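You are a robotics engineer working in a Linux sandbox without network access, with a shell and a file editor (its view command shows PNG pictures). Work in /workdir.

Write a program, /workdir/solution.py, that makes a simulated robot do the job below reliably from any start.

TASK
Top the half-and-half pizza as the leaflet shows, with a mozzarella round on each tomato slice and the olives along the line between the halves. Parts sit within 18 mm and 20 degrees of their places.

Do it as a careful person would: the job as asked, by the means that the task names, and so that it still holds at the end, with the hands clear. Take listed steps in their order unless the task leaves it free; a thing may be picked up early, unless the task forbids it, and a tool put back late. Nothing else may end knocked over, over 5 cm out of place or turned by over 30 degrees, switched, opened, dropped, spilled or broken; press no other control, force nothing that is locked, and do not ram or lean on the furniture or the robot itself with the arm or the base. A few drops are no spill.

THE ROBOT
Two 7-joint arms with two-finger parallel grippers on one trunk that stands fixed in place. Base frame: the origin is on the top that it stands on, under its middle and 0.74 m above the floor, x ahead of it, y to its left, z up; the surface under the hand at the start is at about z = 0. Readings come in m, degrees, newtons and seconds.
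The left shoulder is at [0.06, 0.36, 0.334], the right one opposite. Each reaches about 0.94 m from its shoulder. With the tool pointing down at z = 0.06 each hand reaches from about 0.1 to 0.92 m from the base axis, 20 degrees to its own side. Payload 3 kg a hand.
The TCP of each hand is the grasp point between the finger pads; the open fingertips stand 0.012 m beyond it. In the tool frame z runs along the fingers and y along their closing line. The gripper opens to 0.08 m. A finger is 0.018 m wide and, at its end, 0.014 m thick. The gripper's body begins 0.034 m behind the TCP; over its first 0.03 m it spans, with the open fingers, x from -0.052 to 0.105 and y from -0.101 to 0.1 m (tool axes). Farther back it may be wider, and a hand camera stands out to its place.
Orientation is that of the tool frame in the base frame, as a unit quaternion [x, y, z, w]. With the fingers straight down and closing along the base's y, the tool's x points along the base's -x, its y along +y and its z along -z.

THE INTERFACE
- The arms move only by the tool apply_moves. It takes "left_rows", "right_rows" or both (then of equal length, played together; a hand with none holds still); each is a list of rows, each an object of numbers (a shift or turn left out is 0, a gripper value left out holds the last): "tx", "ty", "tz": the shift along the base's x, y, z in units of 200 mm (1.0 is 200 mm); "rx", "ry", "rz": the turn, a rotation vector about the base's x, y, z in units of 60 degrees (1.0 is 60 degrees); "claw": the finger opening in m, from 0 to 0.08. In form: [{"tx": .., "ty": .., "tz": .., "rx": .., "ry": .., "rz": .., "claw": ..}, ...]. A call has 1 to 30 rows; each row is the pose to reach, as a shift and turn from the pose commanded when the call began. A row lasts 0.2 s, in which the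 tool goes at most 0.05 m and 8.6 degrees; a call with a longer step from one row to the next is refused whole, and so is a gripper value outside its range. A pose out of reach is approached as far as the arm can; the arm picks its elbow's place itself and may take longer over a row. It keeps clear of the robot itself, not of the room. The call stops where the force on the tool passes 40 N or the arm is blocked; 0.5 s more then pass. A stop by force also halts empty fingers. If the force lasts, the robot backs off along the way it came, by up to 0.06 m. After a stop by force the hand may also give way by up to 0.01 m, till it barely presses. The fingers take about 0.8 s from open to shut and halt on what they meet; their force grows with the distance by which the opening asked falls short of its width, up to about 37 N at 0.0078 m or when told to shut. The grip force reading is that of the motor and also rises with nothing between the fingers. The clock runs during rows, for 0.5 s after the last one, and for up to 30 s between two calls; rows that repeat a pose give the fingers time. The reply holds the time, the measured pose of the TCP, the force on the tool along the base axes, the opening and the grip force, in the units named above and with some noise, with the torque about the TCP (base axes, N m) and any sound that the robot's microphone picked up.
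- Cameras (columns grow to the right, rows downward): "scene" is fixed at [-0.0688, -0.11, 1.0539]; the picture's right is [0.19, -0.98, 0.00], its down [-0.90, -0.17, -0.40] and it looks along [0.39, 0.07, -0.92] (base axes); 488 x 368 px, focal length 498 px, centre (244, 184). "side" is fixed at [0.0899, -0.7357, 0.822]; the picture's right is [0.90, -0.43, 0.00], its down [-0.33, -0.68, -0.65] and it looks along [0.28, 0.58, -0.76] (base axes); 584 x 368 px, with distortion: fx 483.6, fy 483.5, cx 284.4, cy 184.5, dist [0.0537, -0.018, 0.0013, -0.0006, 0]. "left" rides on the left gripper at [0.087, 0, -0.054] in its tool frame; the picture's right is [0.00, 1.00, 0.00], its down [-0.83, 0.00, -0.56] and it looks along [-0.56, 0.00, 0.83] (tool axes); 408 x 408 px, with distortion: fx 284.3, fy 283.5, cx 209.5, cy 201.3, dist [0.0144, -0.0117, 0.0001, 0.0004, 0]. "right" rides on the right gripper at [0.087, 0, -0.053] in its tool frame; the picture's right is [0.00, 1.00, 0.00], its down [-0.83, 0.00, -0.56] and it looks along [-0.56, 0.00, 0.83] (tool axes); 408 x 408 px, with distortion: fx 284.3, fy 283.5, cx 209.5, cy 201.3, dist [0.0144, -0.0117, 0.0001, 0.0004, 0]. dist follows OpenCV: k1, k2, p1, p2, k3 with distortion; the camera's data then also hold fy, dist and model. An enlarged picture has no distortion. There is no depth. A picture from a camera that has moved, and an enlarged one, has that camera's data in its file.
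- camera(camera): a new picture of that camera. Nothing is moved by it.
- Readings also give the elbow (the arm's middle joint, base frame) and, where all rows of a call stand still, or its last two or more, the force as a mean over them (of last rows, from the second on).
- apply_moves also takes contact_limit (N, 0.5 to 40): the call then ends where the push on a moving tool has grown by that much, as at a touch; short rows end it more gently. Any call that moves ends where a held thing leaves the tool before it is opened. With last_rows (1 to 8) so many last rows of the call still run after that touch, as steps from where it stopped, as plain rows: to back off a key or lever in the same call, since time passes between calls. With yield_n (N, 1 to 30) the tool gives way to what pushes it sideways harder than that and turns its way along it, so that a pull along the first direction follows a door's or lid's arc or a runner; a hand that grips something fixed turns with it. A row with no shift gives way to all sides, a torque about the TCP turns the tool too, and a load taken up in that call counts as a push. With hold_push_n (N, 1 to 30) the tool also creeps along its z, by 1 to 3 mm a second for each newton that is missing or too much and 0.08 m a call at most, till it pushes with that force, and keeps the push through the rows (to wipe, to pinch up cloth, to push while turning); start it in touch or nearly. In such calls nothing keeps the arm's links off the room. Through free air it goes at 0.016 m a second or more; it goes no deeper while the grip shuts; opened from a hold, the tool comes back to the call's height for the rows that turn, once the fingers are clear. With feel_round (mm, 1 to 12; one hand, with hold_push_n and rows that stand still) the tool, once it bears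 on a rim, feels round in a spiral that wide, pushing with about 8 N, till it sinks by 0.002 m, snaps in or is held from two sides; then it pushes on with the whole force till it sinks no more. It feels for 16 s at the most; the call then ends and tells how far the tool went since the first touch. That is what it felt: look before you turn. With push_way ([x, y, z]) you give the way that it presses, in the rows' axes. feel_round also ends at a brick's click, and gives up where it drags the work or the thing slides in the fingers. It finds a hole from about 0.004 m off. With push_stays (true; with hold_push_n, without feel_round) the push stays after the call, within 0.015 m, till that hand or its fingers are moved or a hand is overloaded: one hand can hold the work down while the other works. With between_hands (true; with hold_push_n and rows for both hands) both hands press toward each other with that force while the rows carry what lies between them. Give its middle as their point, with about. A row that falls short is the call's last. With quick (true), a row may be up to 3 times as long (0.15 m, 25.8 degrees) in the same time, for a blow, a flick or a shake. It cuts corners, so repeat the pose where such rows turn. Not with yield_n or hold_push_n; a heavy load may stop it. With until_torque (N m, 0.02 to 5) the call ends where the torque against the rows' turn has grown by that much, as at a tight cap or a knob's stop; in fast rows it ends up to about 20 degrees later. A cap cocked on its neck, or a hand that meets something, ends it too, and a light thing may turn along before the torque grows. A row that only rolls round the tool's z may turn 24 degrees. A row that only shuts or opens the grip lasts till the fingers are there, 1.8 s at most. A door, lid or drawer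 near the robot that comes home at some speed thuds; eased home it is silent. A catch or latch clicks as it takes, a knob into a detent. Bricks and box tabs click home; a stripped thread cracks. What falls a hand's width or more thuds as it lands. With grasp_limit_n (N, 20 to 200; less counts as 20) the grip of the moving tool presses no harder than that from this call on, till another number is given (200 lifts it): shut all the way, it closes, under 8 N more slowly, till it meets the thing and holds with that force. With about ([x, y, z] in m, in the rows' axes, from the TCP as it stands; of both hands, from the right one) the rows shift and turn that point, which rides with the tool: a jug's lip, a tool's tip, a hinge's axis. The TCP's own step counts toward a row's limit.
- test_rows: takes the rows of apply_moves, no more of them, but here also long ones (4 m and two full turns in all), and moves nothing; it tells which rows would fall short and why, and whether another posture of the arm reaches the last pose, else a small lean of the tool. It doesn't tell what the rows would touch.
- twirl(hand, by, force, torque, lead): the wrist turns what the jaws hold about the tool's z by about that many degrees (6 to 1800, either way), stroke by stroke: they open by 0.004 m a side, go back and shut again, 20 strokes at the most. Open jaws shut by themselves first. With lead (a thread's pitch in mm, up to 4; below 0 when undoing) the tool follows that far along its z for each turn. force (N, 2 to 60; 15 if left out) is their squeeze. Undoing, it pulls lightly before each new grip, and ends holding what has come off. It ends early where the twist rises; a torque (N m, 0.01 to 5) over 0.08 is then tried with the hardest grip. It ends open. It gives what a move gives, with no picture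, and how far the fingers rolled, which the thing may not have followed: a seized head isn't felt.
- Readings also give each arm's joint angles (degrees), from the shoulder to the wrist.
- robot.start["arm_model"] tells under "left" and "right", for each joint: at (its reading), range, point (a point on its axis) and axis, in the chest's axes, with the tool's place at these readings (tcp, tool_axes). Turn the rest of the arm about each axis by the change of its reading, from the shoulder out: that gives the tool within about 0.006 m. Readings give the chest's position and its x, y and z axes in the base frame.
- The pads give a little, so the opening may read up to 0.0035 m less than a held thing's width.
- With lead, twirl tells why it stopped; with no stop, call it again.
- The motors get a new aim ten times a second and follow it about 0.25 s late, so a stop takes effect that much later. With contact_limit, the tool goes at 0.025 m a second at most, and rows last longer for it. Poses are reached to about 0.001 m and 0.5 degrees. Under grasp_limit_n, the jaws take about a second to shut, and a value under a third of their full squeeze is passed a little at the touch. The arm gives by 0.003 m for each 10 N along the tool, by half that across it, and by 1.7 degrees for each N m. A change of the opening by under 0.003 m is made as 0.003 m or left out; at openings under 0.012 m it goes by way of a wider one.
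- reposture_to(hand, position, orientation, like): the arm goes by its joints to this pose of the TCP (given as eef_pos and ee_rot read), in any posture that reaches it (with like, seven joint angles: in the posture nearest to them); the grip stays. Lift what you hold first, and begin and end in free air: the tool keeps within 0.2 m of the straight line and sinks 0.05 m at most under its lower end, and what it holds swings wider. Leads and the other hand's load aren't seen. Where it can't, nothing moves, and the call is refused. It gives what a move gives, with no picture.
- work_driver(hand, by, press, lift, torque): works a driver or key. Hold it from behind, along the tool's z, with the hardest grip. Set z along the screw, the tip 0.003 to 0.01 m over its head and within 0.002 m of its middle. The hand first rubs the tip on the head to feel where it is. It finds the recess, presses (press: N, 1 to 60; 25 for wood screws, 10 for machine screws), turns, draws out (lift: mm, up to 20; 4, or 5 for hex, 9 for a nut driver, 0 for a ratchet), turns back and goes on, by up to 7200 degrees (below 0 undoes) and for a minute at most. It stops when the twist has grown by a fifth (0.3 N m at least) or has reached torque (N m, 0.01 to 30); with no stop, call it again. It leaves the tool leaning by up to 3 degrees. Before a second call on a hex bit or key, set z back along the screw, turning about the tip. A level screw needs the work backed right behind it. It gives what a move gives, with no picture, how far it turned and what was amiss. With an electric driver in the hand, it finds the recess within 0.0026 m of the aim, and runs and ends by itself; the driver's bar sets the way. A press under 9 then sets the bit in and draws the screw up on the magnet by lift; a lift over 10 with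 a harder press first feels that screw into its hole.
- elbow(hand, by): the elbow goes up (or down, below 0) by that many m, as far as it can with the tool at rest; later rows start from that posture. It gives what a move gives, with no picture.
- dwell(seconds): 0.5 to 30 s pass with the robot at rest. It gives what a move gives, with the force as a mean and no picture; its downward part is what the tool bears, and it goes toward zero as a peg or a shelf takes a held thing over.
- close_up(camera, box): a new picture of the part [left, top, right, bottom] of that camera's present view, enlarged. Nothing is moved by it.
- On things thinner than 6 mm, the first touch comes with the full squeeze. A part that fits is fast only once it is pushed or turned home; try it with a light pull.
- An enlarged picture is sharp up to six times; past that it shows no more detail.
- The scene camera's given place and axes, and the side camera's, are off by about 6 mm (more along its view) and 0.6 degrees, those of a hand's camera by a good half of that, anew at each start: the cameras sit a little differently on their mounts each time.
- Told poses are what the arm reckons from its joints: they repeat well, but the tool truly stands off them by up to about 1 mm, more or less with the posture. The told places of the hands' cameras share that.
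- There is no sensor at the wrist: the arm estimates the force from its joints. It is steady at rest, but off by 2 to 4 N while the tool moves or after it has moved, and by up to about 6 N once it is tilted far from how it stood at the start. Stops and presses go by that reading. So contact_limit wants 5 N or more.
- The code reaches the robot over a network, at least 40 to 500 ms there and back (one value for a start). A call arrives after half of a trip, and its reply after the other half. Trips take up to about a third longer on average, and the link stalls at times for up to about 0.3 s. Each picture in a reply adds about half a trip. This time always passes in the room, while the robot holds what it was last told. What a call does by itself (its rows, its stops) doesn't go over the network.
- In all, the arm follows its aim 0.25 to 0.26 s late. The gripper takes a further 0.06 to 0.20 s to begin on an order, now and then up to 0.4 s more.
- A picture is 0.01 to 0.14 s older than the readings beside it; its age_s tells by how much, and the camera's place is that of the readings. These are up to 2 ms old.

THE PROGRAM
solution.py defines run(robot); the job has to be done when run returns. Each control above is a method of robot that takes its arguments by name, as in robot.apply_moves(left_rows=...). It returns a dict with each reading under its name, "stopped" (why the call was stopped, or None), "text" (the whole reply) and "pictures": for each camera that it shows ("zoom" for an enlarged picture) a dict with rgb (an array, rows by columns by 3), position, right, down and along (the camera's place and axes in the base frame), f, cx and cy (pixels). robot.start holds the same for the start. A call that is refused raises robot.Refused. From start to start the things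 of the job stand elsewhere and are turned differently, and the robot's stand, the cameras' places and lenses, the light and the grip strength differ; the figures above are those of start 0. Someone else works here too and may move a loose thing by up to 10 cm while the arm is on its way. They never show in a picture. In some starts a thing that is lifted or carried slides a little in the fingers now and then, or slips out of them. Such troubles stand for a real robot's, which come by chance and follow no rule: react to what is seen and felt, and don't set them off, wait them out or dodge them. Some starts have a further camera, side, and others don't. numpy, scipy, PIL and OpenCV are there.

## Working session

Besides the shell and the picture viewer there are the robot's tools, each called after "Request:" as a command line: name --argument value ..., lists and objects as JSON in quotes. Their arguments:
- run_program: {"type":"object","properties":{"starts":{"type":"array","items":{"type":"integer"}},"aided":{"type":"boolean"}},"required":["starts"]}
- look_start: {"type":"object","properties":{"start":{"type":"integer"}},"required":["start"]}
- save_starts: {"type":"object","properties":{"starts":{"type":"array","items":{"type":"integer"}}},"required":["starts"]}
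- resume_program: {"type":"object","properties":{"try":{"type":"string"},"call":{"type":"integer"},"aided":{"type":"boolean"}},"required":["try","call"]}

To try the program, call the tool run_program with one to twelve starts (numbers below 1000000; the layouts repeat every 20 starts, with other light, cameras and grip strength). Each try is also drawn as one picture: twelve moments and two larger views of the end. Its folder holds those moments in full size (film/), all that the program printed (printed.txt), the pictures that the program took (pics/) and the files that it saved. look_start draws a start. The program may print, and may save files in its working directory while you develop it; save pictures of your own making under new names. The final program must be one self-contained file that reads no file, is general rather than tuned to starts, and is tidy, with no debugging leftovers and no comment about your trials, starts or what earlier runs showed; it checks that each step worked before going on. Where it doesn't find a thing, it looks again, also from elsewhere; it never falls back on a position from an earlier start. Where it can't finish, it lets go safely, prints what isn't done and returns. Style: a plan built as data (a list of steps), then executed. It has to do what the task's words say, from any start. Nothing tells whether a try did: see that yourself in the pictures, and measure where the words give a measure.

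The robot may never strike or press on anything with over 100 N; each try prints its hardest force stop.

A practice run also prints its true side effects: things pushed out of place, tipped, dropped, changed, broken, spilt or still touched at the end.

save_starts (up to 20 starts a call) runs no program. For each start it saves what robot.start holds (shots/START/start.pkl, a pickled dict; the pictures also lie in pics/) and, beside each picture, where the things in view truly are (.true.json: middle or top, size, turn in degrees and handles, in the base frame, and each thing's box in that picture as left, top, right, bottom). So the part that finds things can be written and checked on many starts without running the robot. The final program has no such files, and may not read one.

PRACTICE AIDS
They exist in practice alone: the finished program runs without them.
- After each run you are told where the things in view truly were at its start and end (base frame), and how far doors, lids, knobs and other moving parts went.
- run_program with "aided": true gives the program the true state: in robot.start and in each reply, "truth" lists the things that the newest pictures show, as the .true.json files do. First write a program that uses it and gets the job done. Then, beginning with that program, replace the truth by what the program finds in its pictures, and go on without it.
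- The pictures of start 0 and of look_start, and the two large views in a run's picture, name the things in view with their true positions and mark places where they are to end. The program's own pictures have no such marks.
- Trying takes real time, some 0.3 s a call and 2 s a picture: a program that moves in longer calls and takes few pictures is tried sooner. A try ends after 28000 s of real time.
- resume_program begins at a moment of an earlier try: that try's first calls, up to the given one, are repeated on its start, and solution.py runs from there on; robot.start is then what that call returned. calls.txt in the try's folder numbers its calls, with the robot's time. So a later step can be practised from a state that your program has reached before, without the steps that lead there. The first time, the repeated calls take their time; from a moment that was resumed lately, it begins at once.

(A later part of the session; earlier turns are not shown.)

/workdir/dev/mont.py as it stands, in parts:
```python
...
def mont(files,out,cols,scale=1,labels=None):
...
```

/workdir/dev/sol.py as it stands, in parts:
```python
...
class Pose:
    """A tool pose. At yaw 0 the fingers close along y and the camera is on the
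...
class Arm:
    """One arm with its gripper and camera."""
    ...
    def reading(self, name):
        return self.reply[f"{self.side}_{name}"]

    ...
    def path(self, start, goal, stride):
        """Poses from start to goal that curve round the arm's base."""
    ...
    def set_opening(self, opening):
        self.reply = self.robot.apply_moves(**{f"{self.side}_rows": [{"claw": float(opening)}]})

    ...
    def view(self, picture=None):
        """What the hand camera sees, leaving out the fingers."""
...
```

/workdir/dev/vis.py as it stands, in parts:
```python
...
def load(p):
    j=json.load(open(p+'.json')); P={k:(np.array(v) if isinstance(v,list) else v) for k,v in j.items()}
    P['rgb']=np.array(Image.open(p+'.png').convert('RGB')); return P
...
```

```bash
cd /workdir/dev/src; cat c_arm.py d_world.py
```

```text
# ---------------------------------------------------------------- moving

FINGER_TIP, FINGER_HALF, FINGER_THICK = 0.012, 0.009, 0.014
WIDE_OPEN = 0.08
TRAVEL_TIPS = 0.052  # fingertips pass over everything on the top at this height
FREE_RADIUS = 0.32   # from here outward an arm can hold its tool any way
BASE_RADIUS = 0.088


class Mishap(Exception):
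    """Something did not go as planned; the step is tried again."""


@dataclass(frozen=True)
class Pose:
    """A tool pose. At yaw 0 the fingers close along y and the camera is on the
    robot's side; tilt swings the fingertips toward the camera's side."""
    position: np.ndarray
    yaw: float
    tilt: float

    @property
    def rotation(self):
        return Rotation.from_euler("ZY", [self.yaw, 180 + self.tilt], degrees=True)

    @property
    def tip_depth(self):
        return FINGER_TIP * np.cos(np.radians(self.tilt)) + FINGER_HALF * abs(np.sin(np.radians(self.tilt)))

    def place(self, points):
        """Points of the tool frame, in the base frame."""
        return self.position + self.rotation.apply(points)

    def with_tips(self, height):
        return replace(self, position=lifted(self.position[:2], height + self.tip_depth))

    def over(self, point):
        return replace(self, position=lifted(point[:2], self.position[2]))


def finger_points(opening):
    """Points on one finger, in the tool frame; it thickens toward the hand."""
    return np.array([[x, opening / 2 + share * (FINGER_THICK + 0.28 * max(0.0, 0.002 - z)), z]
                     for x in (-FINGER_HALF, -FINGER_HALF / 2, 0, FINGER_HALF / 2, FINGER_HALF)
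                     for share in (0, 0.5, 1) for z in (FINGER_TIP, 0.008, 0.003, -0.004, -0.012, -0.022, -0.034)])


MIRROR = np.array([1, -1, 1])
HAND_POINTS = np.array(
    [[x, y, z] for y in np.linspace(-0.1, 0.1, 21)
     for x, z in ((-0.024, -0.034), (0, -0.034), (0.024, -0.034), (-0.032, -0.05), (0.032, -0.05))]
    + [[x, y, z] for y in (-0.03, 0, 0.03) for x, z in ((-0.052, -0.052), (0.07, -0.04), (0.105, -0.04))]
    + [[*(0.06 * spoke), z] for spoke in RING[::6] for z in (-0.12, -0.24)])


class Arm:
    """One arm with its gripper and camera."""

    def __init__(self, robot, side):
        self.robot, self.side = robot, side
        self.reply = robot.start
        self.shoulder = np.add(robot.start["chest position"], robot.start["arm_model"][side]["point"][0])
        self.mount, self.white = np.zeros(6), None

    def reading(self, name):
        return self.reply[f"{self.side}_{name}"]

    @property
    def pose(self):
        _, across, along = Rotation.from_quat(self.reading("ee_rot")).as_matrix().T
        yaw = bearing([across[1], -across[0]])
        return Pose(np.array(self.reading("eef_pos")), yaw, bearing([-along[2], -along[:2] @ heading(yaw)]))

    def polar(self, point):
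        """Distance and direction of a point from the arm's base."""
        return float(gap(point, self.shoulder)), bearing(point[:2] - self.shoulder[:2])

    def from_polar(self, distance, direction):
        return self.shoulder[:2] + distance * heading(direction)

    def fold(self, pose):
        """By how much the wrist comes too near the shoulder for an easy posture."""
        along = pose.rotation.apply(UP)
        inward = lifted(-heading(self.polar(pose.position)[1]), 0)
        inward -= (inward @ along) * along
        wrist = pose.position - 0.207 * along + 0.088 * inward / np.linalg.norm(inward)
        return max(0.0, 0.235 - np.linalg.norm(wrist - self.shoulder))

    def path(self, start, goal, stride):
        """Poses from start to goal that curve round the arm's base."""
        (near, first), (far, last) = self.polar(start.position), self.polar(goal.position)
        length = np.linalg.norm([far - near, max(near, far) * np.radians(last - first), goal.position[2] - start.position[2]])
        count = int(max(length / stride, np.hypot(goal.yaw - start.yaw, goal.tilt - start.tilt) / 7.5)) + 1
        ends = [(near, first, start.position[2], start.yaw, start.tilt), (far, last, goal.position[2], goal.yaw, goal.tilt)]
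        return [Pose(lifted(self.from_polar(distance, direction), z), yaw, tilt)
                for distance, direction, z, yaw, tilt in np.linspace(*ends, count + 1)[1:]]

    def route(self, start, goal):
        """Waypoints to a goal; near its base the arm only goes straight in and out."""
        if abs(goal.yaw - start.yaw) + abs(goal.tilt - start.tilt) < 3 and gap(start.position, goal.position) < 0.02:
            return [goal]
        waypoints = []
        for pose in (start, goal):
            distance, direction = self.polar(pose.position)
            if distance < FREE_RADIUS - 0.005:
                waypoints.append(pose.over(self.from_polar(FREE_RADIUS, direction)))
        return waypoints + [goal]

    def rows(self, poses):
        position, back = np.array(self.reading("eef_pos")), Rotation.from_quat(self.reading("ee_rot")).inv()
        return [dict(zip(("tx", "ty", "tz", "rx", "ry", "rz"), map(float, np.concatenate(
            [(pose.position - position) / 0.2, (pose.rotation * back).as_rotvec(degrees=True) / 60]))))
            for pose in poses]

    def can_follow(self, waypoints):
        """Whether the arm could go through these poses from where it is."""
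        poses = []
        for start, goal in zip([self.pose] + waypoints, waypoints):
            poses += self.path(start, goal, 0.04)[::-4][::-1]
        try:
            reply = self.robot.test_rows(**{f"{self.side}_rows": self.rows(poses[:30])})
        except self.robot.Refused:
            return False
        return "fall short" not in reply["text"]

    def move(self, goal, stride=0.035, **limits):
        """Go to a pose and come to rest; a stop on the way is a Mishap."""
        poses = self.path(self.pose, goal, stride) + [goal]
        for first in range(0, len(poses), 20):
            self.reply = self.robot.apply_moves(**{f"{self.side}_rows": self.rows(poses[first:first + 20])}, **limits)
            if self.reply["stopped"]:
                raise Mishap(self.reply["stopped"])
        if np.linalg.norm(self.pose.position - goal.position) > 0.004:
            raise Mishap(f"the {self.side} hand did not reach its pose")

    def rise(self):
        pose = self.pose
        if pose.position[2] - pose.tip_depth < TRAVEL_TIPS - 0.002:
            self.move(pose.with_tips(TRAVEL_TIPS), 0.012)

    def travel(self, goal, stride=0.035):
        self.rise()
        for waypoint in self.route(self.pose, goal):
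            self.move(waypoint, stride)

    def lower(self, goal):
        """Go down slowly, and stop at any touch."""
        self.move(goal, 0.003, contact_limit=7)

    def set_opening(self, opening):
        self.reply = self.robot.apply_moves(**{f"{self.side}_rows": [{"claw": float(opening)}]})

    def open_wide(self):
        """Run the jaws against their end. They move by whole millimetres, so
        from there every opening is a known one."""
        for opening in (WIDE_OPEN - 0.008, WIDE_OPEN - 0.002, WIDE_OPEN):
            self.set_opening(opening)

    def grip_force(self):
        forces = [self.reading("grip_force")]
        for _ in range(2):
            self.reply = self.robot.dwell(seconds=0.5)
            forces.append(self.reading("grip_force"))
        return float(np.mean(forces))

    def raise_elbow(self):
        """Undo a sideways swing of the elbow."""
        sideways = heading(self.polar(self.pose.position)[1] + 90) @ np.subtract(self.reading("elbow"), self.shoulder)[:2]
        if abs(sideways) > 0.15:
            self.reply = self.robot.elbow(hand=self.side, by=0.2)

    def view(self, picture=None):
        """What the hand camera sees, leaving out the fingers."""
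        if picture is None:
            picture = self.robot.camera(camera=self.side)["pictures"][self.side]
            picture = dict(picture, pose=self.pose, opening=self.reading("gripper_width"))
        view = View(picture, self.mount, self.white)
        finger = finger_points(picture["opening"]) * [1.15, 1, 1.05]
        view.hide(picture["pose"].place(finger))
        view.hide(picture["pose"].place(finger * MIRROR))
        return view


# --------------------------------------------------------------- the map

def overlap(a, b):
    """Whether two parts would take up the same room."""
    return (gap(a.centre, b.centre) < 0.8 * (a.kind.radius + b.kind.radius)
            and abs(a.centre[2] - b.centre[2]) < (a.kind.height + b.kind.height) / 2 - 0.003)


def well_in_sight(part, view):
    sight = view.eye - part.centre
    return (sight[2] > 0.55 * np.linalg.norm(sight)
            and view.shows(outline(part, view.eye)[0]).mean() > 0.85)


class World:
    """What is known of the pizza, the trays and the parts."""

    def __init__(self, pizza):
        self.pizza, self.trays, self.parts = pizza, [], []

    def place_of(self, step):
        return self.pizza.to_base(step.distance * heading(step.angle))

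    def part_of(self, step):
        """The part that fulfils a step, if there is one."""
        foot = PIZZA_TOP + (step.on.height if step.on else 0)
        for part in self.parts:
            if (part.kind is step.kind and gap(part.centre, self.place_of(step)) < PLACE_TOLERANCE
                    and abs(part.foot - foot) < 0.004 and part.tilt < TILT_TOLERANCE):
                return part
        return None

    def target_of(self, step):
        """The part as it is to lie; one that goes on another is centred on that."""
        place, foot = self.place_of(step), PIZZA_TOP
        if step.on:
            below = self.part_of(replace(step, kind=step.on, on=None))
            place, foot = (place + 3 * below.centre[:2]) / 4, foot + step.on.height
        return Part(step.kind, lifted(place, foot + step.kind.height / 2))

    def loose(self):
        placed = [self.part_of(step) for step in PLAN]
        return [part for part in self.parts if part not in placed]

    def outside_tray(self, tray, points):
        """Distance from the middle of a tray's rim, below zero within it."""
        corner = 0.012
        beyond = np.abs(tray.from_base(points)) - (TRAY_HALF - corner)
        return np.linalg.norm(np.maximum(beyond, 0), axis=-1) + np.minimum(beyond.max(-1), 0) - corner

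    def floor(self, part, others):
        """The height of what a level part would rest on at its place."""
        if gap(part.centre, self.pizza.centre) > BOARD_RADIUS:
            on_tray = any(self.outside_tray(tray, part.centre) < 0 for tray in self.trays)
            return TRAY_FLOOR if on_tray or len(self.trays) < 2 else 0.0
        on_tomato = part.kind is MOZZARELLA and any(
            other.kind is TOMATO and gap(other.centre, part.centre) < 0.018 for other in others)
        return PIZZA_TOP + (TOMATO.height if on_tomato else 0)

    def parts_in(self, view):
        """The level parts that a view shows."""
        centre = view.eye - view.axes[2] * view.eye[2] / view.axes[2, 2]
        half = min(0.25, 1.1 * view.eye[2])
        found = []
        for kind in KINDS:
            scans = [(TRAY_FLOOR, centre, half)]
            if gap(centre, self.pizza.centre) < half + SAUCE_RADIUS:
                heights = (0, TOMATO.height) if kind is MOZZARELLA else (0,)
                scans += [(PIZZA_TOP + height, self.pizza.centre, BOARD_RADIUS) for height in heights]
            for foot, *square in scans:
                for part in find_parts(view, kind, foot, *square):
                    step_down = foot - self.floor(part, self.parts + found)
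                    if 0.001 < abs(step_down) < 0.005:
                        ray = part.centre - view.eye
                        part = fit_part(Part(kind, part.centre - ray * step_down / ray[2]), [view])
                    if abs(step_down) < 0.005 and part.score > SURE and well_in_sight(part, view):
                        found.append(part)
        kept = []
        for part in sorted(found, key=lambda part: -part.score):
            if not any(overlap(part, other) for other in kept):
                kept.append(part)
        return kept

    def update(self, view):
        """Take in what a view shows; parts that stay missing are forgotten."""
        seen = self.parts_in(view)
        unseen = [part for part in self.parts if not any(overlap(part, other) for other in seen)]
        for part in unseen:
            part.misses += bool(well_in_sight(part, view))
        self.parts = seen + [part for part in unseen if part.misses < 4]
        return seen

    def clearance(self, points, but=None):
        """The least level distance from points to what reaches up to them."""
        height = points[:, 2] - 0.001
        radius = gap(points, self.pizza.centre)
        crust = np.sqrt(np.maximum(0, CRUST_TUBE ** 2 - (height - CRUST_MIDDLE) ** 2))
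        obstacles = [(np.abs(radius - CRUST_RADIUS) - crust, CRUST_MIDDLE + CRUST_TUBE),
                     (radius - CRUST_RADIUS, PIZZA_TOP), (radius - BOARD_RADIUS, BOARD_TOP)]
        obstacles += [(np.abs(self.outside_tray(tray, points)) - RIM_HALF, RIM_TOP) for tray in self.trays]
        obstacles += [(gap(points, part.centre) - part.kind.radius, part.foot + part.kind.height)
                      for part in self.parts if part is not but]
        return min([self.room(points)] + [distance[height < top].min(initial=1.0) for distance, top in obstacles])

    def room(self, points):
        """The least distance from points to the leaflet, which leans back
        behind the pizza, and to the ends of the counter."""
        ahead, aside = (points[:, :2] - self.pizza.centre).T
        leaflet = np.maximum(0.165 + 0.55 * points[:, 2] - ahead, np.abs(aside) - 0.24)
        return min(leaflet.min(), 0.68 - np.abs(aside).max())
```

```bash
cd /workdir/dev/src; cat e_job.py z_dev.py
```

```text
# ------------------------------------------------------------- the work

TILTS = (0, 15, 25, 30, 35, 40)
AMPLE = 0.007        # more clearance than this is no better
FINGER_ROOM = 0.004  # between each open finger and the part
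PRESSING = 0.3       # the grip force in N that tells of a part between the pads
ATTEMPTS = 10


def grip_pose(part, yaw, tilt):
    return Pose(part.centre, yaw, tilt).with_tips(part.foot + part.kind.tip_gap)


def hand_points(pose, kind):
    finger = finger_points(2 * (kind.radius + FINGER_ROOM))
    return pose.place(np.vstack([finger, finger * MIRROR, HAND_POINTS]))


class Cook:
    def __init__(self, robot):
        self.robot = robot
        self.left, self.right = self.arms = Arm(robot, "left"), Arm(robot, "right")
        self.world = None

    # Looking round.

    def find_pizza(self):
        cameras = [name for name in ("scene", "side", "left", "right") if name in self.robot.start["pictures"]]
        for turn in range(3):
            if turn:
                for arm in self.arms:
                    arm.move(Pose(lifted(arm.from_polar(0.35, 0), 0.3), -30 * turn * np.sign(arm.shoulder[1]), 0))
            for name in cameras:
                pizza = spot_pizza(View(self.robot.camera(camera=name)["pictures"][name]))
                if pizza is not None:
                    return pizza
        raise Mishap("the pizza is nowhere to be seen")

    def viewpoint(self, arm, point, height, turn=0, tilt=25):
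        """A pose in easy reach from which the hand camera looks at a point."""
        distance, direction = arm.polar(point)
        return Pose(lifted(arm.from_polar(np.clip(distance, 0.3, 0.72), direction), height), direction + turn, tilt)

    def resting_pose(self, arm):
        beside = self.world.pizza.centre + [-0.03, np.copysign(TRAY_OFFSET + 0.02, arm.shoulder[1])]
        return self.viewpoint(arm, beside, 0.22)

    def visit(self, arm, pose):
        """Look from a pose if the arm can get there; gives the view or None."""
        if self.world.room(hand_points(pose, TOMATO)) < 0 or not arm.can_follow(arm.route(arm.pose, pose)):
            return None
        arm.travel(pose)
        return arm.view()

    def rest(self):
        """Bring both hands up beside the pizza, first the one that makes room."""
        for arm in sorted(self.arms, key=lambda arm: -np.sign(arm.shoulder[1]) * (self.resting_pose(arm).position - arm.pose.position)[1]):
            goal = self.resting_pose(arm)
            if arm.pose.position[2] > goal.position[2] + 0.01:
                arm.travel(replace(goal, position=lifted(goal.position[:2], arm.pose.position[2])))
            if np.linalg.norm(arm.pose.position - goal.position) > 0.005:
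                arm.travel(goal)

    def survey_tray(self, arm):
        """Find the tray on an arm's side, and calibrate its camera on the parts there."""
        world, home = self.world, self.resting_pose(arm)
        arm.white = arm.view().white
        for shift in ((0, 0), (-0.1, 0), (0.1, 0), (0, 0.12), (0, -0.12)):
            view = self.visit(arm, self.viewpoint(arm, home.position[:2] + shift, home.position[2]))
            parts = world.parts_in(view) if view else []
            if len(parts) >= 4:
                break
        else:
            raise Mishap(f"no toppings are to be seen on the {arm.side}")
        middle = np.mean([part.centre for part in parts], 0)
        sightings = [(view, parts)]
        for turns in (((0.2, 0, 25), (0.12, 70, 15), (0.08, 0, 15), (0.12, -70, 15)),
                      ((0.16, -45, 25), (0.1, 35, 25), (0.16, 90, 15))):
            for height, turn, tilt in turns:
                view = self.visit(arm, self.viewpoint(arm, middle, height, turn, tilt))
                if view:
                    sightings.append((view, world.parts_in(view)))
            mount = calibrate(sightings)
            if mount is not None:
                break
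        else:
            raise Mishap(f"the {arm.side} camera could not be calibrated")
        arm.mount = mount
        views = [arm.view(view.picture) for view, _ in sightings]
        tray = find_tray(views[1:] + views[:1], middle)
        if tray is not None:
            world.trays.append(tray)
        for view in views:
            world.update(view)
        arm.travel(home)

    def survey_pizza(self, arm):
        """Measure the pizza from above, and see what lies on it."""
        world = self.world
        for shift, turn in ((0.02, 0), (-0.03, 35), (-0.03, -35)):
            view = self.visit(arm, self.viewpoint(arm, world.pizza.centre + [shift, 0], 0.2, turn))
            if view is None:
                continue
            for guess in (world.pizza, spot_pizza(view)):
                if guess is not None:
                    pizza, contrast = fit_pizza(view, fit_pizza(view, guess, 0.012)[0], 0.004)
                    if contrast > 0.35:
                        world.pizza = pizza
                        world.update(view)
                        return
        raise Mishap("the pizza could not be measured")

    def search(self, kind):
        """Look all over the top until a loose part of this kind shows."""
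        world = self.world
        for aside in (0.33, 0.07, 0.2, 0.46):
            for ahead in (-0.1, 0.06):
                for arm in self.arms:
                    point = world.pizza.centre + [ahead, np.copysign(aside, arm.shoulder[1])]
                    self.clear_way(arm)
                    view = self.visit(arm, self.viewpoint(arm, point, 0.16))
                    if view and set(world.update(view)) & {part for part in world.loose() if part.kind is kind}:
                        return

    def clear_way(self, arm):
        """Send the other hand to rest."""
        other = self.right if arm is self.left else self.left
        if np.linalg.norm(other.pose.position - self.resting_pose(other).position) > 0.01:
            other.travel(self.resting_pose(other))

    def sight(self, arm, part):
        """Look at a part again; a Mishap if it is no longer there."""
        for other in self.world.update(arm.view()):
            if other.kind is part.kind and gap(other.centre, part.centre) < 0.005:
                return other
        part.misses = max(part.misses, 1)
        raise Mishap(f"the {part.kind.name} is not where it was")

    # Choosing how to hold.

    def grips(self, arm, part, tilt):
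        """Ways to have the fingers round a part at this tilt, as (cost, pose), best first."""
        distance, direction = arm.polar(part.centre)
        options = []
        for turn in range(-100, 101, 5):
            pose = grip_pose(part, direction + turn, tilt)
            points = hand_points(pose, part.kind)
            clearance = self.world.clearance(points, but=part)
            to_base = gap(points, arm.shoulder).min() - BASE_RADIUS
            if to_base > -0.01 and clearance > -0.002:
                cost = (1000 * (AMPLE - min(clearance, AMPLE)) + 200 * max(0, 0.01 - to_base) + 0.01 * abs(turn)
                        + 0.04 * tilt + 150 * arm.fold(pose.with_tips(TRAVEL_TIPS)))
                options.append((cost, pose))
        return sorted(options, key=lambda option: option[0])

    def reachable(self, arm, options):
        """The best of these grips that the arm can take up, or None."""
        for _, pose in options[:12]:
            above = pose.with_tips(TRAVEL_TIPS)
            if arm.can_follow(arm.route(arm.pose, above) + [pose, above]):
                return pose
        return None

    def choose_grip(self, arm, part, target):
        """A grip on a part at a tilt with which it can also be laid on its target."""
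        choices = [(self.grips(arm, part, tilt), self.grips(arm, target, tilt)) for tilt in TILTS]
        for takes, lays in sorted((choice for choice in choices if all(choice)), key=lambda c: c[0][0][0] + c[1][0][0]):
            pose = self.reachable(arm, takes)
            if pose and self.reachable(arm, lays):
                return pose
        part.misses += 1
        raise Mishap(f"no way was found to take the {part.kind.name}")

    # Picking and placing.

    def pinch(self, arm, kind):
        """Close just onto a part: jaws asked for a millimetre under its width
        would press hard enough to crush it."""
        for depth in (0.0006, 0.0016, 0.0026, 0.0036):
            arm.set_opening(2 * kind.radius - depth)
            if arm.grip_force() > PRESSING:
                return
            arm.set_opening(2 * kind.radius + 0.004)
        raise Mishap(f"the fingers did not feel the {kind.name}")

    def holds(self, arm, kind):
        """Whether the hand feels or sees a part between its fingers."""
        if arm.grip_force() > PRESSING:
            return True
        pose = arm.pose
        foot = pose.position[2] - pose.tip_depth - kind.tip_gap
        return any(gap(part.centre, pose.position) < 0.008 for part in find_parts(arm.view(), kind, foot, pose.position, 0.04))

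    def pick(self, arm, part, target):
        world, kind = self.world, part.kind
        pose = self.choose_grip(arm, part, target)
        planned = world.clearance(hand_points(pose, kind), but=part)
        arm.open_wide()
        arm.travel(pose.with_tips(TRAVEL_TIPS))
        part = self.sight(arm, part)
        arm.set_opening(2 * (kind.radius + FINGER_ROOM))
        arm.lower(pose.over(part.centre).with_tips(part.foot + kind.height + 0.008))
        part = self.sight(arm, part)
        pose = pose.over(part.centre)
        if world.clearance(hand_points(pose, kind), but=part) < min(planned - 0.002, 0.002):
            raise Mishap(f"something is in the way of the {kind.name}")
        arm.lower(pose)
        self.pinch(arm, kind)
        part.misses = 1
        arm.rise()
        if not self.holds(arm, kind):
            raise Mishap(f"the {kind.name} did not come along")
        world.parts.remove(part)
        return pose

    def lay(self, arm, target, tilt):
        kind = target.kind
        pose = self.reachable(arm, self.grips(arm, target, tilt))
        if pose is None:
            raise Mishap(f"no way was found to lay the {kind.name} down")
        arm.travel(pose.with_tips(TRAVEL_TIPS), 0.02)
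        if not self.holds(arm, kind):
            raise Mishap(f"the {kind.name} was lost on the way")
        arm.lower(pose.with_tips(target.foot + kind.tip_gap + 0.0005))
        arm.set_opening(2 * kind.radius + 0.004)
        arm.move(pose.with_tips(TRAVEL_TIPS + 0.02), 0.012)
        arm.set_opening(WIDE_OPEN)
        self.world.update(arm.view())

    def attempt(self, step):
        world = self.world
        parts = [part for part in world.loose() if part.kind is step.kind and not part.misses]
        if not parts:
            self.search(step.kind)
            return

        def arm_for(part):
            return self.left if part.centre[1] > world.pizza.centre[1] else self.right

        part = max(parts, key=lambda part: arm_for(part).polar(part.centre)[0])
        arm, target = arm_for(part), world.target_of(step)
        self.clear_way(arm)
        pose = self.pick(arm, part, target)
        self.lay(arm, target, pose.tilt)
        arm.raise_elbow()

    def carry_out(self, step):
        for _ in range(ATTEMPTS):
            if self.world.part_of(step):
                return
            try:
                self.attempt(step)
            except Mishap as mishap:
                print(f"{step}: {mishap}")

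    def work(self):
        self.world = World(self.find_pizza())
        self.rest()
        for arm in self.arms:
            self.survey_tray(arm)
        self.survey_pizza(self.left)
        for step in PLAN:
            self.carry_out(step)
        self.clear_way(self.right)
        self.survey_pizza(self.right)
        self.rest()


def run(robot):
    cook = Cook(robot)
    cook.work()
    for step in PLAN:
        if not cook.world.part_of(step):
            print(f"Not done: {step}")


# ===== development wrapper =====
import pickle, time, traceback, functools
_run = run
LOG = []; VIEWS = []
def _log(*a): LOG.append(' '.join(str(x) for x in a))
def _f(a, k=1000, n=1): return '[' + ' '.join('%.*f' % (n, x * k) for x in np.ravel(a)) + ']'
def _wrap(cls, name, after=None, before=None):
    f = getattr(cls, name)
    @functools.wraps(f)
    def g(self, *a, **k):
        if before: before(self, *a, **k)
        r = f(self, *a, **k)
        if after: after(self, r, *a, **k)
        return r
    setattr(cls, name, g)
class _Spy:
    def __init__(s, r): s.r = r; s.start = r.start; s.Refused = r.Refused; s.n = 0; s.truth = None; s.clock = 0; s.tests = 0
    def __getattr__(s, name):
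        f = getattr(s.r, name)
        def g(**k):
            s.n += 1
            r = f(**k)
            if name == 'test_rows': s.tests += 1
            if name == 'camera': s.truth = r.get('truth')
            if name == 'elbow': _log('  ELBOW', r['left_elbow'], r['right_elbow'])
            s.clock = r.get('clock', s.clock)
            if r.get('stopped'): _log('  STOP call', s.n, r['stopped'][:150])
            for key in r:
                if 'reach' in key or 'sound' in key.lower() or 'heard' in key.lower(): _log('  NOTE call', s.n, key, r[key])
            return r
        return g
def run(robot):
    spy = _Spy(robot); t0 = time.process_time()
    def terr(part):
        c = [t for t in (spy.truth or []) if part.kind.name in t['name']]
        if not c: return ''
        t = min(c, key=lambda t: gap(t['centre'], part.centre))
        return 'err' + _f(part.centre - t['centre']) + ' tilt %s' % t.get('tilt') if gap(t['centre'], part.centre) < 0.03 else 'err?'
    def on_view(arm, v, picture=None):
        if picture is None:
            p = dict(v.picture); pose = p.pop('pose'); p['pose'] = (pose.position, pose.yaw, pose.tilt)
            p['rgb'] = cv2.imencode('.png', p['rgb'])[1]
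            w = COOK[0].world
            VIEWS.append(dict(call=spy.n, side=arm.side, picture=p, mount=arm.mount, white=arm.white, truth=spy.truth, pizza=(w.pizza.centre, w.pizza.angle), trays=[(t.centre, t.angle) for t in w.trays], parts=[(q.kind.name, q.centre, q.misses) for q in w.parts], tag=traceback.extract_stack()[-3].name))
    COOK = []
    _wrap(Cook, '__init__', after=lambda c, r, *a: COOK.append(c))
    _wrap(Arm, 'view', after=on_view)
    _wrap(Cook, 'survey_tray', after=lambda c, r, arm: _log('calib', arm.side, _f(arm.mount[:3]), _f(arm.mount[3:], 57.3, 2), calibrate.debug, 'trays', [(_f(t.centre), round(t.angle, 1)) for t in c.world.trays], 'parts', len(c.world.parts)))
    _wrap(Cook, 'survey_pizza', after=lambda c, r, arm: _log('pizza', _f(c.world.pizza.centre), '%.1f' % c.world.pizza.angle, 'placed', ' '.join(_f(c.world.part_of(s).centre[:2] - c.world.place_of(s), n=0) + '%.2f' % c.world.part_of(s).score if c.world.part_of(s) else '-' for s in PLAN), 'loose', [(p.kind.name[:4], _f(p.centre, n=0), round(p.score, 2), p.misses) for p in c.world.loose()] if len(c.world.loose()) < 9 else len(c.world.loose())))
    _wrap(Cook, 'attempt', before=lambda c, step: _log('STEP', step, 'call', spy.n, 't %.0f' % spy.clock))
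    _wrap(Cook, 'search', before=lambda c, *a: _log('  SEARCH'))
    _wrap(Cook, 'sight', after=lambda c, r, arm, part: _log('  sight', _f(r.centre), '%.2f' % r.score, terr(r)))
    def on_reach(c, r, arm, options):
        if r is None: _log('  unreachable tilt', options[0][1].tilt if options else None, len(options))
    _wrap(Cook, 'reachable', after=on_reach)
    def on_grip(c, r, arm, part, target):
        d, a = arm.polar(part.centre)
        _log('  grip r %.3f turn %.0f tilt %d clear %.1f' % (d, r.yaw - a, r.tilt, 1000 * c.world.clearance(hand_points(r, part.kind), but=part)), 'tests', spy.tests)
    _wrap(Cook, 'choose_grip', after=on_grip)
    _wrap(Arm, 'grip_force', after=lambda arm, r: _log('  force %.2f width %.1f z %.1f' % (r, arm.reading('gripper_width') * 1000, arm.pose.position[2] * 1000), 'j', np.round(arm.reading('joint angles')).astype(int).tolist()))
    def on_lay(c, r, arm, target, *a):
        q = [p for p in c.world.parts if p.kind is target.kind and gap(p.centre, target.centre) < 0.03]
        _log('  laid turn %.0f' % (arm.pose.yaw - arm.polar(target.centre)[1]), [(_f(p.centre - target.centre), round(p.score, 2), terr(p)) for p in q])
    _wrap(Cook, 'lay', after=on_lay)
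    _wrap(Mishap, '__init__', before=lambda m, text: _log('  MISHAP call', spy.n, text[:100]))
    try:
        _run(spy)
    except Exception:
        _log(traceback.format_exc()); print('EXC', traceback.format_exc()[-300:])
    _log('END calls', spy.n, 'cpu %.0f' % (time.process_time() - t0))
    open('log.txt', 'w').write('\n'.join(LOG) + '\n'); pickle.dump(VIEWS, open('views.pkl', 'wb'))
```

```bash
cd /workdir; grep -v NOTE runs/015_start0/log.txt | cut -c1-170 | tail -90; cat dev/mont.py; ls runs/015_start0 | head -20
```

```text
  sight [513.6 -374.8 10.0] 0.77 err[-0.4 0.2 0.0] tilt 0
  force 1.07 width 29.3 z 18.2 j [-1, 25, -1, 143, 1, 12, -1]
  force 1.00 width 29.3 z 64.1 j [0, 17, -1, 145, 1, 18, -1]
  force 1.20 width 29.3 z 64.3 j [19, 18, 9, 145, -8, 18, 6]
  laid turn -0 [('[-0.2 0.8 0.0]', np.float64(0.68), 'err[-0.5 -1.0 0.0] tilt 0')]
STEP mozzarella round at 92 mm, -70 degrees call 395 t 546
  grip r 0.391 turn 0 tilt 0 clear 18.1 tests 49
  sight [451.1 -375.1 10.0] 0.88 err[-0.9 -0.1 0.0] tilt 0
  sight [451.2 -375.2 10.0] 0.77 err[-0.8 -0.2 0.0] tilt 0
  force 0.10 width 29.7 z 18.7 j [-1, 21, -1, 155, 3, 4, -2]
  force 5.27 width 27.5 z 18.7 j [-1, 21, -1, 155, 3, 4, -2]
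  force 5.43 width 27.5 z 63.1 j [1, 11, -2, 157, 2, 12, -1]
  force 5.53 width 27.5 z 64.3 j [18, 11, 8, 156, -7, 13, 5]
  laid turn -0 [('[-0.2 -0.2 0.0]', np.float64(0.71), 'err[-0.6 -0.8 0.0] tilt 0')]
STEP mozzarella round at 92 mm, -110 degrees call 425 t 585
  grip r 0.330 turn 0 tilt 0 clear 18.6 tests 52
  sight [389.7 -375.2 10.0] 0.87 err[-1.3 -0.2 0.0] tilt 0
  sight [389.8 -375.3 10.0] 0.73 err[-1.2 -0.3 0.0] tilt 0
  force 1.33 width 29.3 z 17.9 j [-1, 17, -1, 165, 4, -2, -3]
  force 1.10 width 29.3 z 63.9 j [0, 5, -2, 167, 2, 7, -2]
  force 1.30 width 29.3 z 64.4 j [20, 6, 11, 165, -8, 9, 6]
  laid turn 0 [('[-0.1 -0.2 0.0]', np.float64(0.65), 'err[-1.3 -0.2 0.0] tilt 0')]
STEP mozzarella round at 92 mm, -150 degrees call 451 t 618
  grip r 0.267 turn 0 tilt 15 clear 18.4 tests 55
  sight [326.7 -374.9 10.0] 0.89 err[-1.3 0.1 0.0] tilt 0
  sight [326.8 -374.8 10.0] 0.81 err[-1.2 0.2 0.0] tilt 0
  force 4.57 width 28.3 z 19.4 j [0, 12, -2, 167, 2, 16, -2]
  force 4.67 width 28.3 z 65.7 j [0, 0, -4, 169, 0, 26, 0]
  force 4.87 width 28.3 z 65.9 j [23, 7, 19, 159, -5, 30, 3]
  laid turn -0 [('[-0.3 0.3 0.0]', np.float64(0.82), 'err[-0.5 -1.0 0.0] tilt 0')]
STEP olive at 97 mm, 0 degrees call 479 t 656
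  grip r 0.423 turn 0 tilt 0 clear 11.0 tests 58
  sight [481.7 -320.1 14.0] 0.68 err?
  sight [481.6 -319.6 14.0] 0.51 err?
  force 0.57 width 19.8 z 20.2 j [4, 22, 1, 149, -1, 9, 1]
  force 0.87 width 19.8 z 63.4 j [5, 14, 1, 151, -2, 15, 1]
  force 0.87 width 19.8 z 64.8 j [24, 21, 8, 137, -7, 21, 15]
  laid turn -10 [('[-0.9 -0.0 0.0]', np.float64(0.42), 'err?')]
STEP olive at 0 mm, 0 degrees call 505 t 690
  grip r 0.363 turn 0 tilt 0 clear 11.0 tests 61
  sight [421.4 -321.7 14.0] 0.67 err?
  sight [421.3 -321.5 14.0] 0.58 err?
  force 0.07 width 19.8 z 20.0 j [5, 18, 0, 159, 0, 2, 0]
  force 0.03 width 18.5 z 19.9 j [5, 18, 0, 159, 0, 2, 0]
  force 0.03 width 17.5 z 19.8 j [5, 18, 0, 159, 0, 2, 0]
  force 1.70 width 16.8 z 19.8 j [5, 18, 0, 159, 0, 2, 0]
  force 1.27 width 16.8 z 63.6 j [5, 8, 1, 162, 0, 10, 0]
  force 1.20 width 16.8 z 63.8 j [9, 16, 26, 151, -24, 16, -63]
  laid turn 80 []
STEP olive at 0 mm, 0 degrees call 543 t 743
  grip r 0.300 turn 0 tilt 15 clear 9.9 tests 64
  sight [357.9 -320.9 14.0] 0.75 err[-0.1 0.1 0.0] tilt 0
  sight [358.2 -320.8 14.0] 0.67 err[0.2 0.2 0.0] tilt 0
  force 0.37 width 20.0 z 21.3 j [3, 14, 4, 161, -3, 20, 2]
  force 0.10 width 19.8 z 65.7 j [2, 4, 5, 163, -1, 28, 1]
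  MISHAP call 562 the olive did not come along
STEP olive at 0 mm, 0 degrees call 562 t 768
  SEARCH
STEP olive at 0 mm, 0 degrees call 576 t 783
  grip r 0.300 turn 0 tilt 15 clear 10.2 tests 68
  sight [357.6 -321.3 14.0] 0.76 err[-0.4 -0.3 0.0] tilt 0
  sight [357.8 -321.2 14.0] 0.66 err[-0.2 -0.2 0.0] tilt 0
  force 0.73 width 19.0 z 21.8 j [3, 14, 3, 162, -3, 19, 2]
  force 0.40 width 19.0 z 65.4 j [2, 4, 5, 164, 0, 28, 0]
  force 0.17 width 19.0 z 66.0 j [22, 16, 19, 144, -30, 35, -22]
  MISHAP call 601 the olive was lost on the way
STEP olive at 0 mm, 0 degrees call 601 t 815
  SEARCH
STEP olive at 97 mm, 180 degrees call 705 t 948
  SEARCH
STEP olive at 97 mm, 180 degrees call 809 t 1078
  SEARCH
STEP olive at 97 mm, 180 degrees call 913 t 1210
  SEARCH
STEP olive at 97 mm, 180 degrees call 1017 t 1340
  SEARCH
STEP olive at 97 mm, 180 degrees call 1121 t 1471
  SEARCH
STEP olive at 97 mm, 180 degrees call 1225 t 1607
  SEARCH
STEP olive at 97 mm, 180 degrees call 1329 t 1741
  SEARCH
STEP olive at 97 mm, 180 degrees call 1433 t 1875
  SEARCH
STEP olive at 97 mm, 180 degrees call 1537 t 2010
  SEARCH
STEP olive at 97 mm, 180 degrees call 1641 t 2142
  SEARCH
pizza [379.1 -90.4] -0.4 placed [0 -1]0.72 [1 -1]0.66 [1 -2]0.73 [1 -2]0.71 [2 -2]0.67 [0 -5]0.64 [2 -2]0.60 [0 -0]0.59 [0 0]0.69 [1 1]0.69 [1 -1]0.59 [0 0]0.80 [0 -1]0.8
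END calls 1750 cpu 224
import sys
from PIL import Image, ImageDraw
def mont(files,out,cols,scale=1,labels=None):
    ims=[Image.open(f).convert('RGB') if isinstance(f,str) else Image.fromarray(f) for f in files]
    w=max(i.width for i in ims);h=max(i.height for i in ims)
    w=int(w*scale);h=int(h*scale)
    rows=(len(ims)+cols-1)//cols
    M=Image.new('RGB',(w*cols,h*rows))
    for k,i in enumerate(ims):
        i=i.resize((int(i.width*scale),int(i.height*scale)),Image.LANCZOS)
        if labels: ImageDraw.Draw(i).text((2,2),str(labels[k]),fill=(255,255,0))
        M.paste(i,((k%cols)*w,(k//cols)*h))
    M.save(out)
calls.txt
film
film.png
log.txt
pics
printed.txt
solution.py
views.pkl
```

```bash
cd /workdir; python3 -c "
import pickle
V=pickle.load(open('runs/015_start0/views.pkl','rb'))
print(len(V))
print([(i,v['call'],v['side'][0],v['tag'],round(v['picture']['opening']*1000)) for i,v in enumerate(V) if v['tag'] in ('holds','lay')])
"; nproc; free -g
```

```text
253
[(15, 84, 'l', 'lay', 80), (18, 112, 'l', 'holds', 38), (19, 117, 'l', 'lay', 80), (22, 145, 'l', 'lay', 80), (25, 164, 'l', 'holds', 39), (26, 170, 'l', 'holds', 39), (27, 175, 'l', 'lay', 80), (30, 201, 'l', 'lay', 80), (33, 227, 'l', 'lay', 80), (36, 255, 'l', 'lay', 80), (39, 284, 'r', 'lay', 80), (42, 310, 'r', 'lay', 80), (45, 336, 'r', 'lay', 80), (48, 364, 'r', 'holds', 44), (49, 369, 'r', 'lay', 80), (52, 395, 'r', 'lay', 80), (55, 425, 'r', 'lay', 80), (58, 451, 'r', 'lay', 80), (61, 479, 'r', 'lay', 80), (64, 505, 'r', 'lay', 80), (67, 543, 'r', 'lay', 80), (70, 562, 'r', 'holds', 20), (75, 601, 'r', 'holds', 19)]
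2
               total        used        free      shared  buff/cache   available
Mem:               3           0           3           0           0           3
Swap:              0           0           0
```

```bash
cd /workdir/dev; cat > vw.py <<'E'
import pickle, cv2, numpy as np, sys
sys.path.insert(0,'/workdir/dev')
import sol
from sol import *
def loadv(run): 
    import glob
    return pickle.load(open(glob.glob('/workdir/runs/%s*/views.pkl'%run)[0],'rb'))
def rgb(v): return cv2.imdecode(v['picture']['rgb'],1)
def mkview(v):
    p=dict(v['picture']); p['rgb']=rgb(v); p['pose']=Pose(*p['pose'])
    a=Arm.__new__(Arm); a.mount=v['mount']; a.white=v['white']
    return a.view(p)
E
python3 -c "
from vw import *; from mont import mont
V=loadv('015')
ids=[18,25,48,70,75,67,64,66]
mont([rgb(V[i]) for i in ids],'/tmp/m.png',4,0.9,ids)
"
```

```text
(no output)
```

View /tmp/m.png

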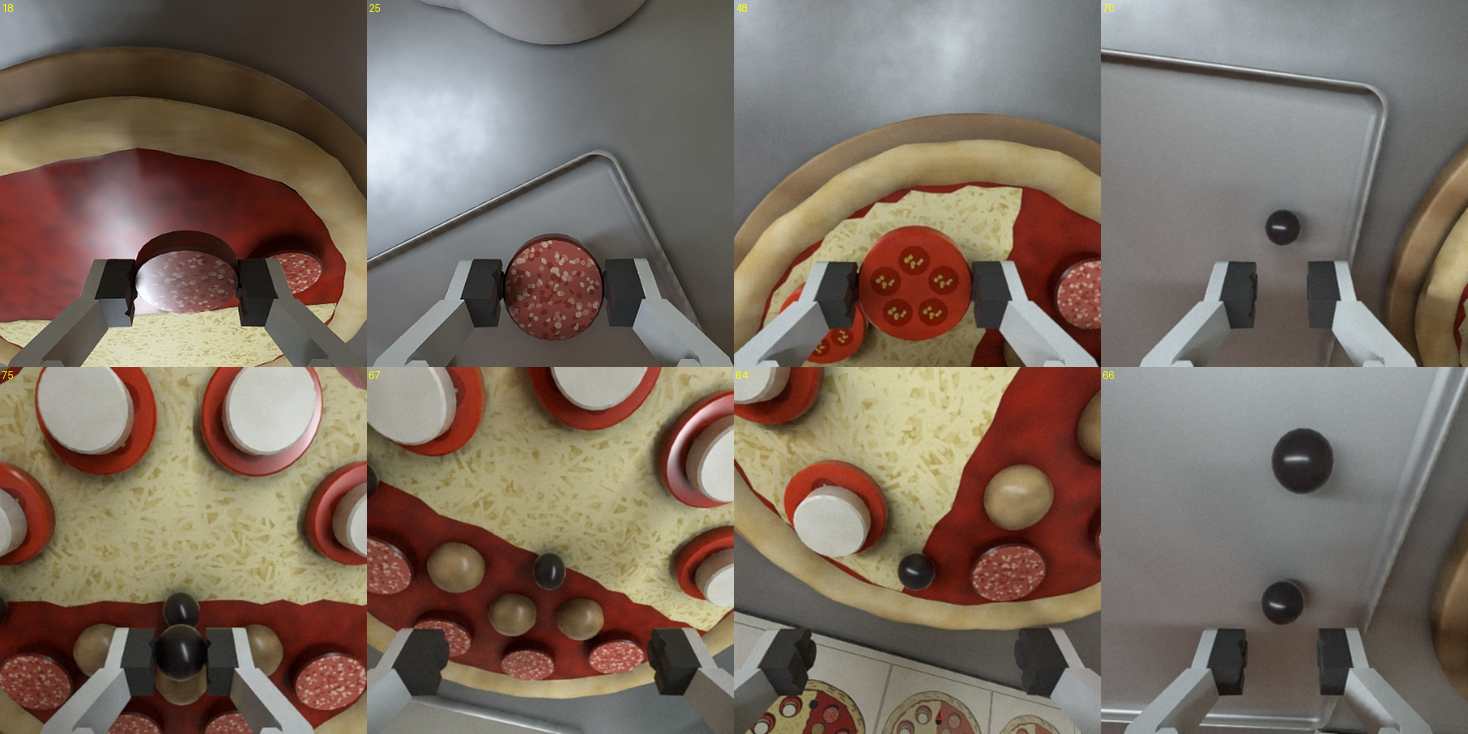

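```bash
cd /workdir/dev; python3 -c "
from vw import *; from mont import mont
V=loadv('015')
def crop(i,b,g=0.55): 
    im=rgb(V[i])[b[1]:b[3],b[0]:b[2]]
    return np.uint8(255*(im/255.)**g)
mont([crop(67,(20,280,120,380)),crop(67,(290,280,390,380)),crop(70,(120,280,220,380)),crop(75,(155,270,255,370))],'/tmp/m.png',4,3.6)
"; ls /workdir/runs; grep -h -A12 olive shots/0/pics/*scene*.true.json | head -30
```

```text
002_start1
003_start0
004_start0
004_start1
004_start2
004_start3
004_start4
004_start5
004_start6
004_start7
004_start8
004_start9
005_start0
006_start0
007_start0
008_start0
009_start18
010_start16
011_start0
011_start16
012_start16
013_start16
014_start0
015_start0grep: shots/0/pics/*scene*.true.json: No such file or directory
```

View /tmp/m.png

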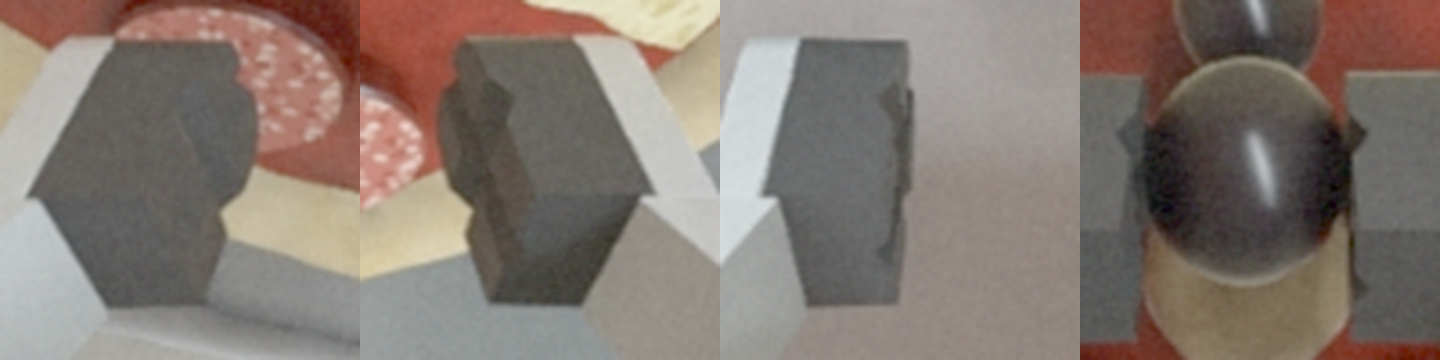

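```bash
cd /workdir/dev; cat > exp1.py <<'E'

def run(robot):
    arm = Arm(robot, 'right'); out=[]
    rng=np.random.default_rng(0)
    def W(): return arm.reading('gripper_width')*1000
    arm.set_opening(0.03)
    for i in range(60):
        m0=W(); k=int(rng.integers(3,9))*(1 if m0<27 else -1); d=rng.choice([0,0.3,-0.3])
        arm.set_opening((m0+k+d)/1000); m1=W()
        arm.reply=robot.dwell(seconds=0.5); m2=W()
        out.append('A %.2f k %d d %.1f -> %.2f %.2f drift %.2f'%(m0,k,d,m1,m2,m2-m0-k))
    for i in range(20):
        m0=W()
        arm.reply=robot.apply_moves(right_rows=[{'claw':0.036,'tz':0.001},{'claw':0.026,'tz':0.0},{'claw':0.026}])
        out.append('B %.2f -> %.2f'%(m0,W()))
    for d in (0.4,0.6,0.8,0.9,1.0,1.1,1.3,1.6,2.0,2.6):
        arm.set_opening(0.036); arm.set_opening(0.028); m0=W(); arm.set_opening((m0-d)/1000); m1=W(); arm.reply=robot.dwell(seconds=1); 
        out.append('C %.2f d %.1f -> %.2f %.2f'%(m0,d,m1-m0,W()-m0))
    open('log.txt','w').write('\n'.join(out)+'\n')
E
cat sol.py exp1.py > ../solution.py
```

```text
(no output)
```

Request:
run_program --starts '[0]'

```text
start 0: the program ran to its end; ended at 222 s after 181 calls; force stops 0; side effects: none; picture: runs/016_start0/film.png
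truly, at the start (base frame, m): calabresa slice middle [0.241, 0.284, 0.009], turned -168.0 degrees; calabresa slice middle [0.306, 0.287, 0.009], turned -107.0 degrees; calabresa slice middle [0.366, 0.29, 0.009], turned -92.0 degrees; calabresa slice middle [0.43, 0.295, 0.009], turned -121.0 degrees; mushroom cap middle [0.27, 0.187, 0.012], turned -157.0 degrees; mushroom cap middle [0.342, 0.189, 0.012], turned 16.0 degrees; mushroom cap middle [0.409, 0.192, 0.012], turned 34.0 degrees; tomato slice middle [0.329, -0.437, 0.009], turned 135.0 degrees; tomato slice middle [0.39, -0.434, 0.009], turned -159.0 degrees; tomato slice middle [0.449, -0.433, 0.009], turned -82.0 degrees; tomato slice middle [0.513, -0.434, 0.009], turned -109.0 degrees; mozzarella round middle [0.328, -0.375, 0.01], turned -68.0 degrees; mozzarella round middle [0.391, -0.375, 0.01], turned -149.0 degrees; mozzarella round middle [0.452, -0.375, 0.01], turned 73.0 degrees; mozzarella round middle [0.514, -0.375, 0.01], turned 2.0 degrees; black olive middle [0.358, -0.321, 0.014], turned -131.0 degrees
truly, at the end (base frame, m): calabresa slice middle [0.241, 0.284, 0.009], turned -168.0 degrees; calabresa slice middle [0.306, 0.287, 0.009], turned -107.0 degrees; calabresa slice middle [0.366, 0.29, 0.009], turned -92.0 degrees; calabresa slice middle [0.43, 0.295, 0.009], turned -121.0 degrees; mushroom cap middle [0.27, 0.187, 0.012], turned -157.0 degrees; mushroom cap middle [0.342, 0.189, 0.012], turned 16.0 degrees; mushroom cap middle [0.409, 0.192, 0.012], turned 34.0 degrees; tomato slice middle [0.329, -0.437, 0.009], turned 135.0 degrees; tomato slice middle [0.39, -0.434, 0.009], turned -159.0 degrees; tomato slice middle [0.449, -0.433, 0.009], turned -82.0 degrees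; tomato slice middle [0.513, -0.434, 0.009], turned -109.0 degrees; mozzarella round middle [0.328, -0.375, 0.01], turned -68.0 degrees; mozzarella round middle [0.391, -0.375, 0.01], turned -149.0 degrees; mozzarella round middle [0.452, -0.375, 0.01], turned 73.0 degrees; mozzarella round middle [0.514, -0.375, 0.01], turned 2.0 degrees; black olive middle [0.358, -0.321, 0.014], turned -131.0 degrees
```

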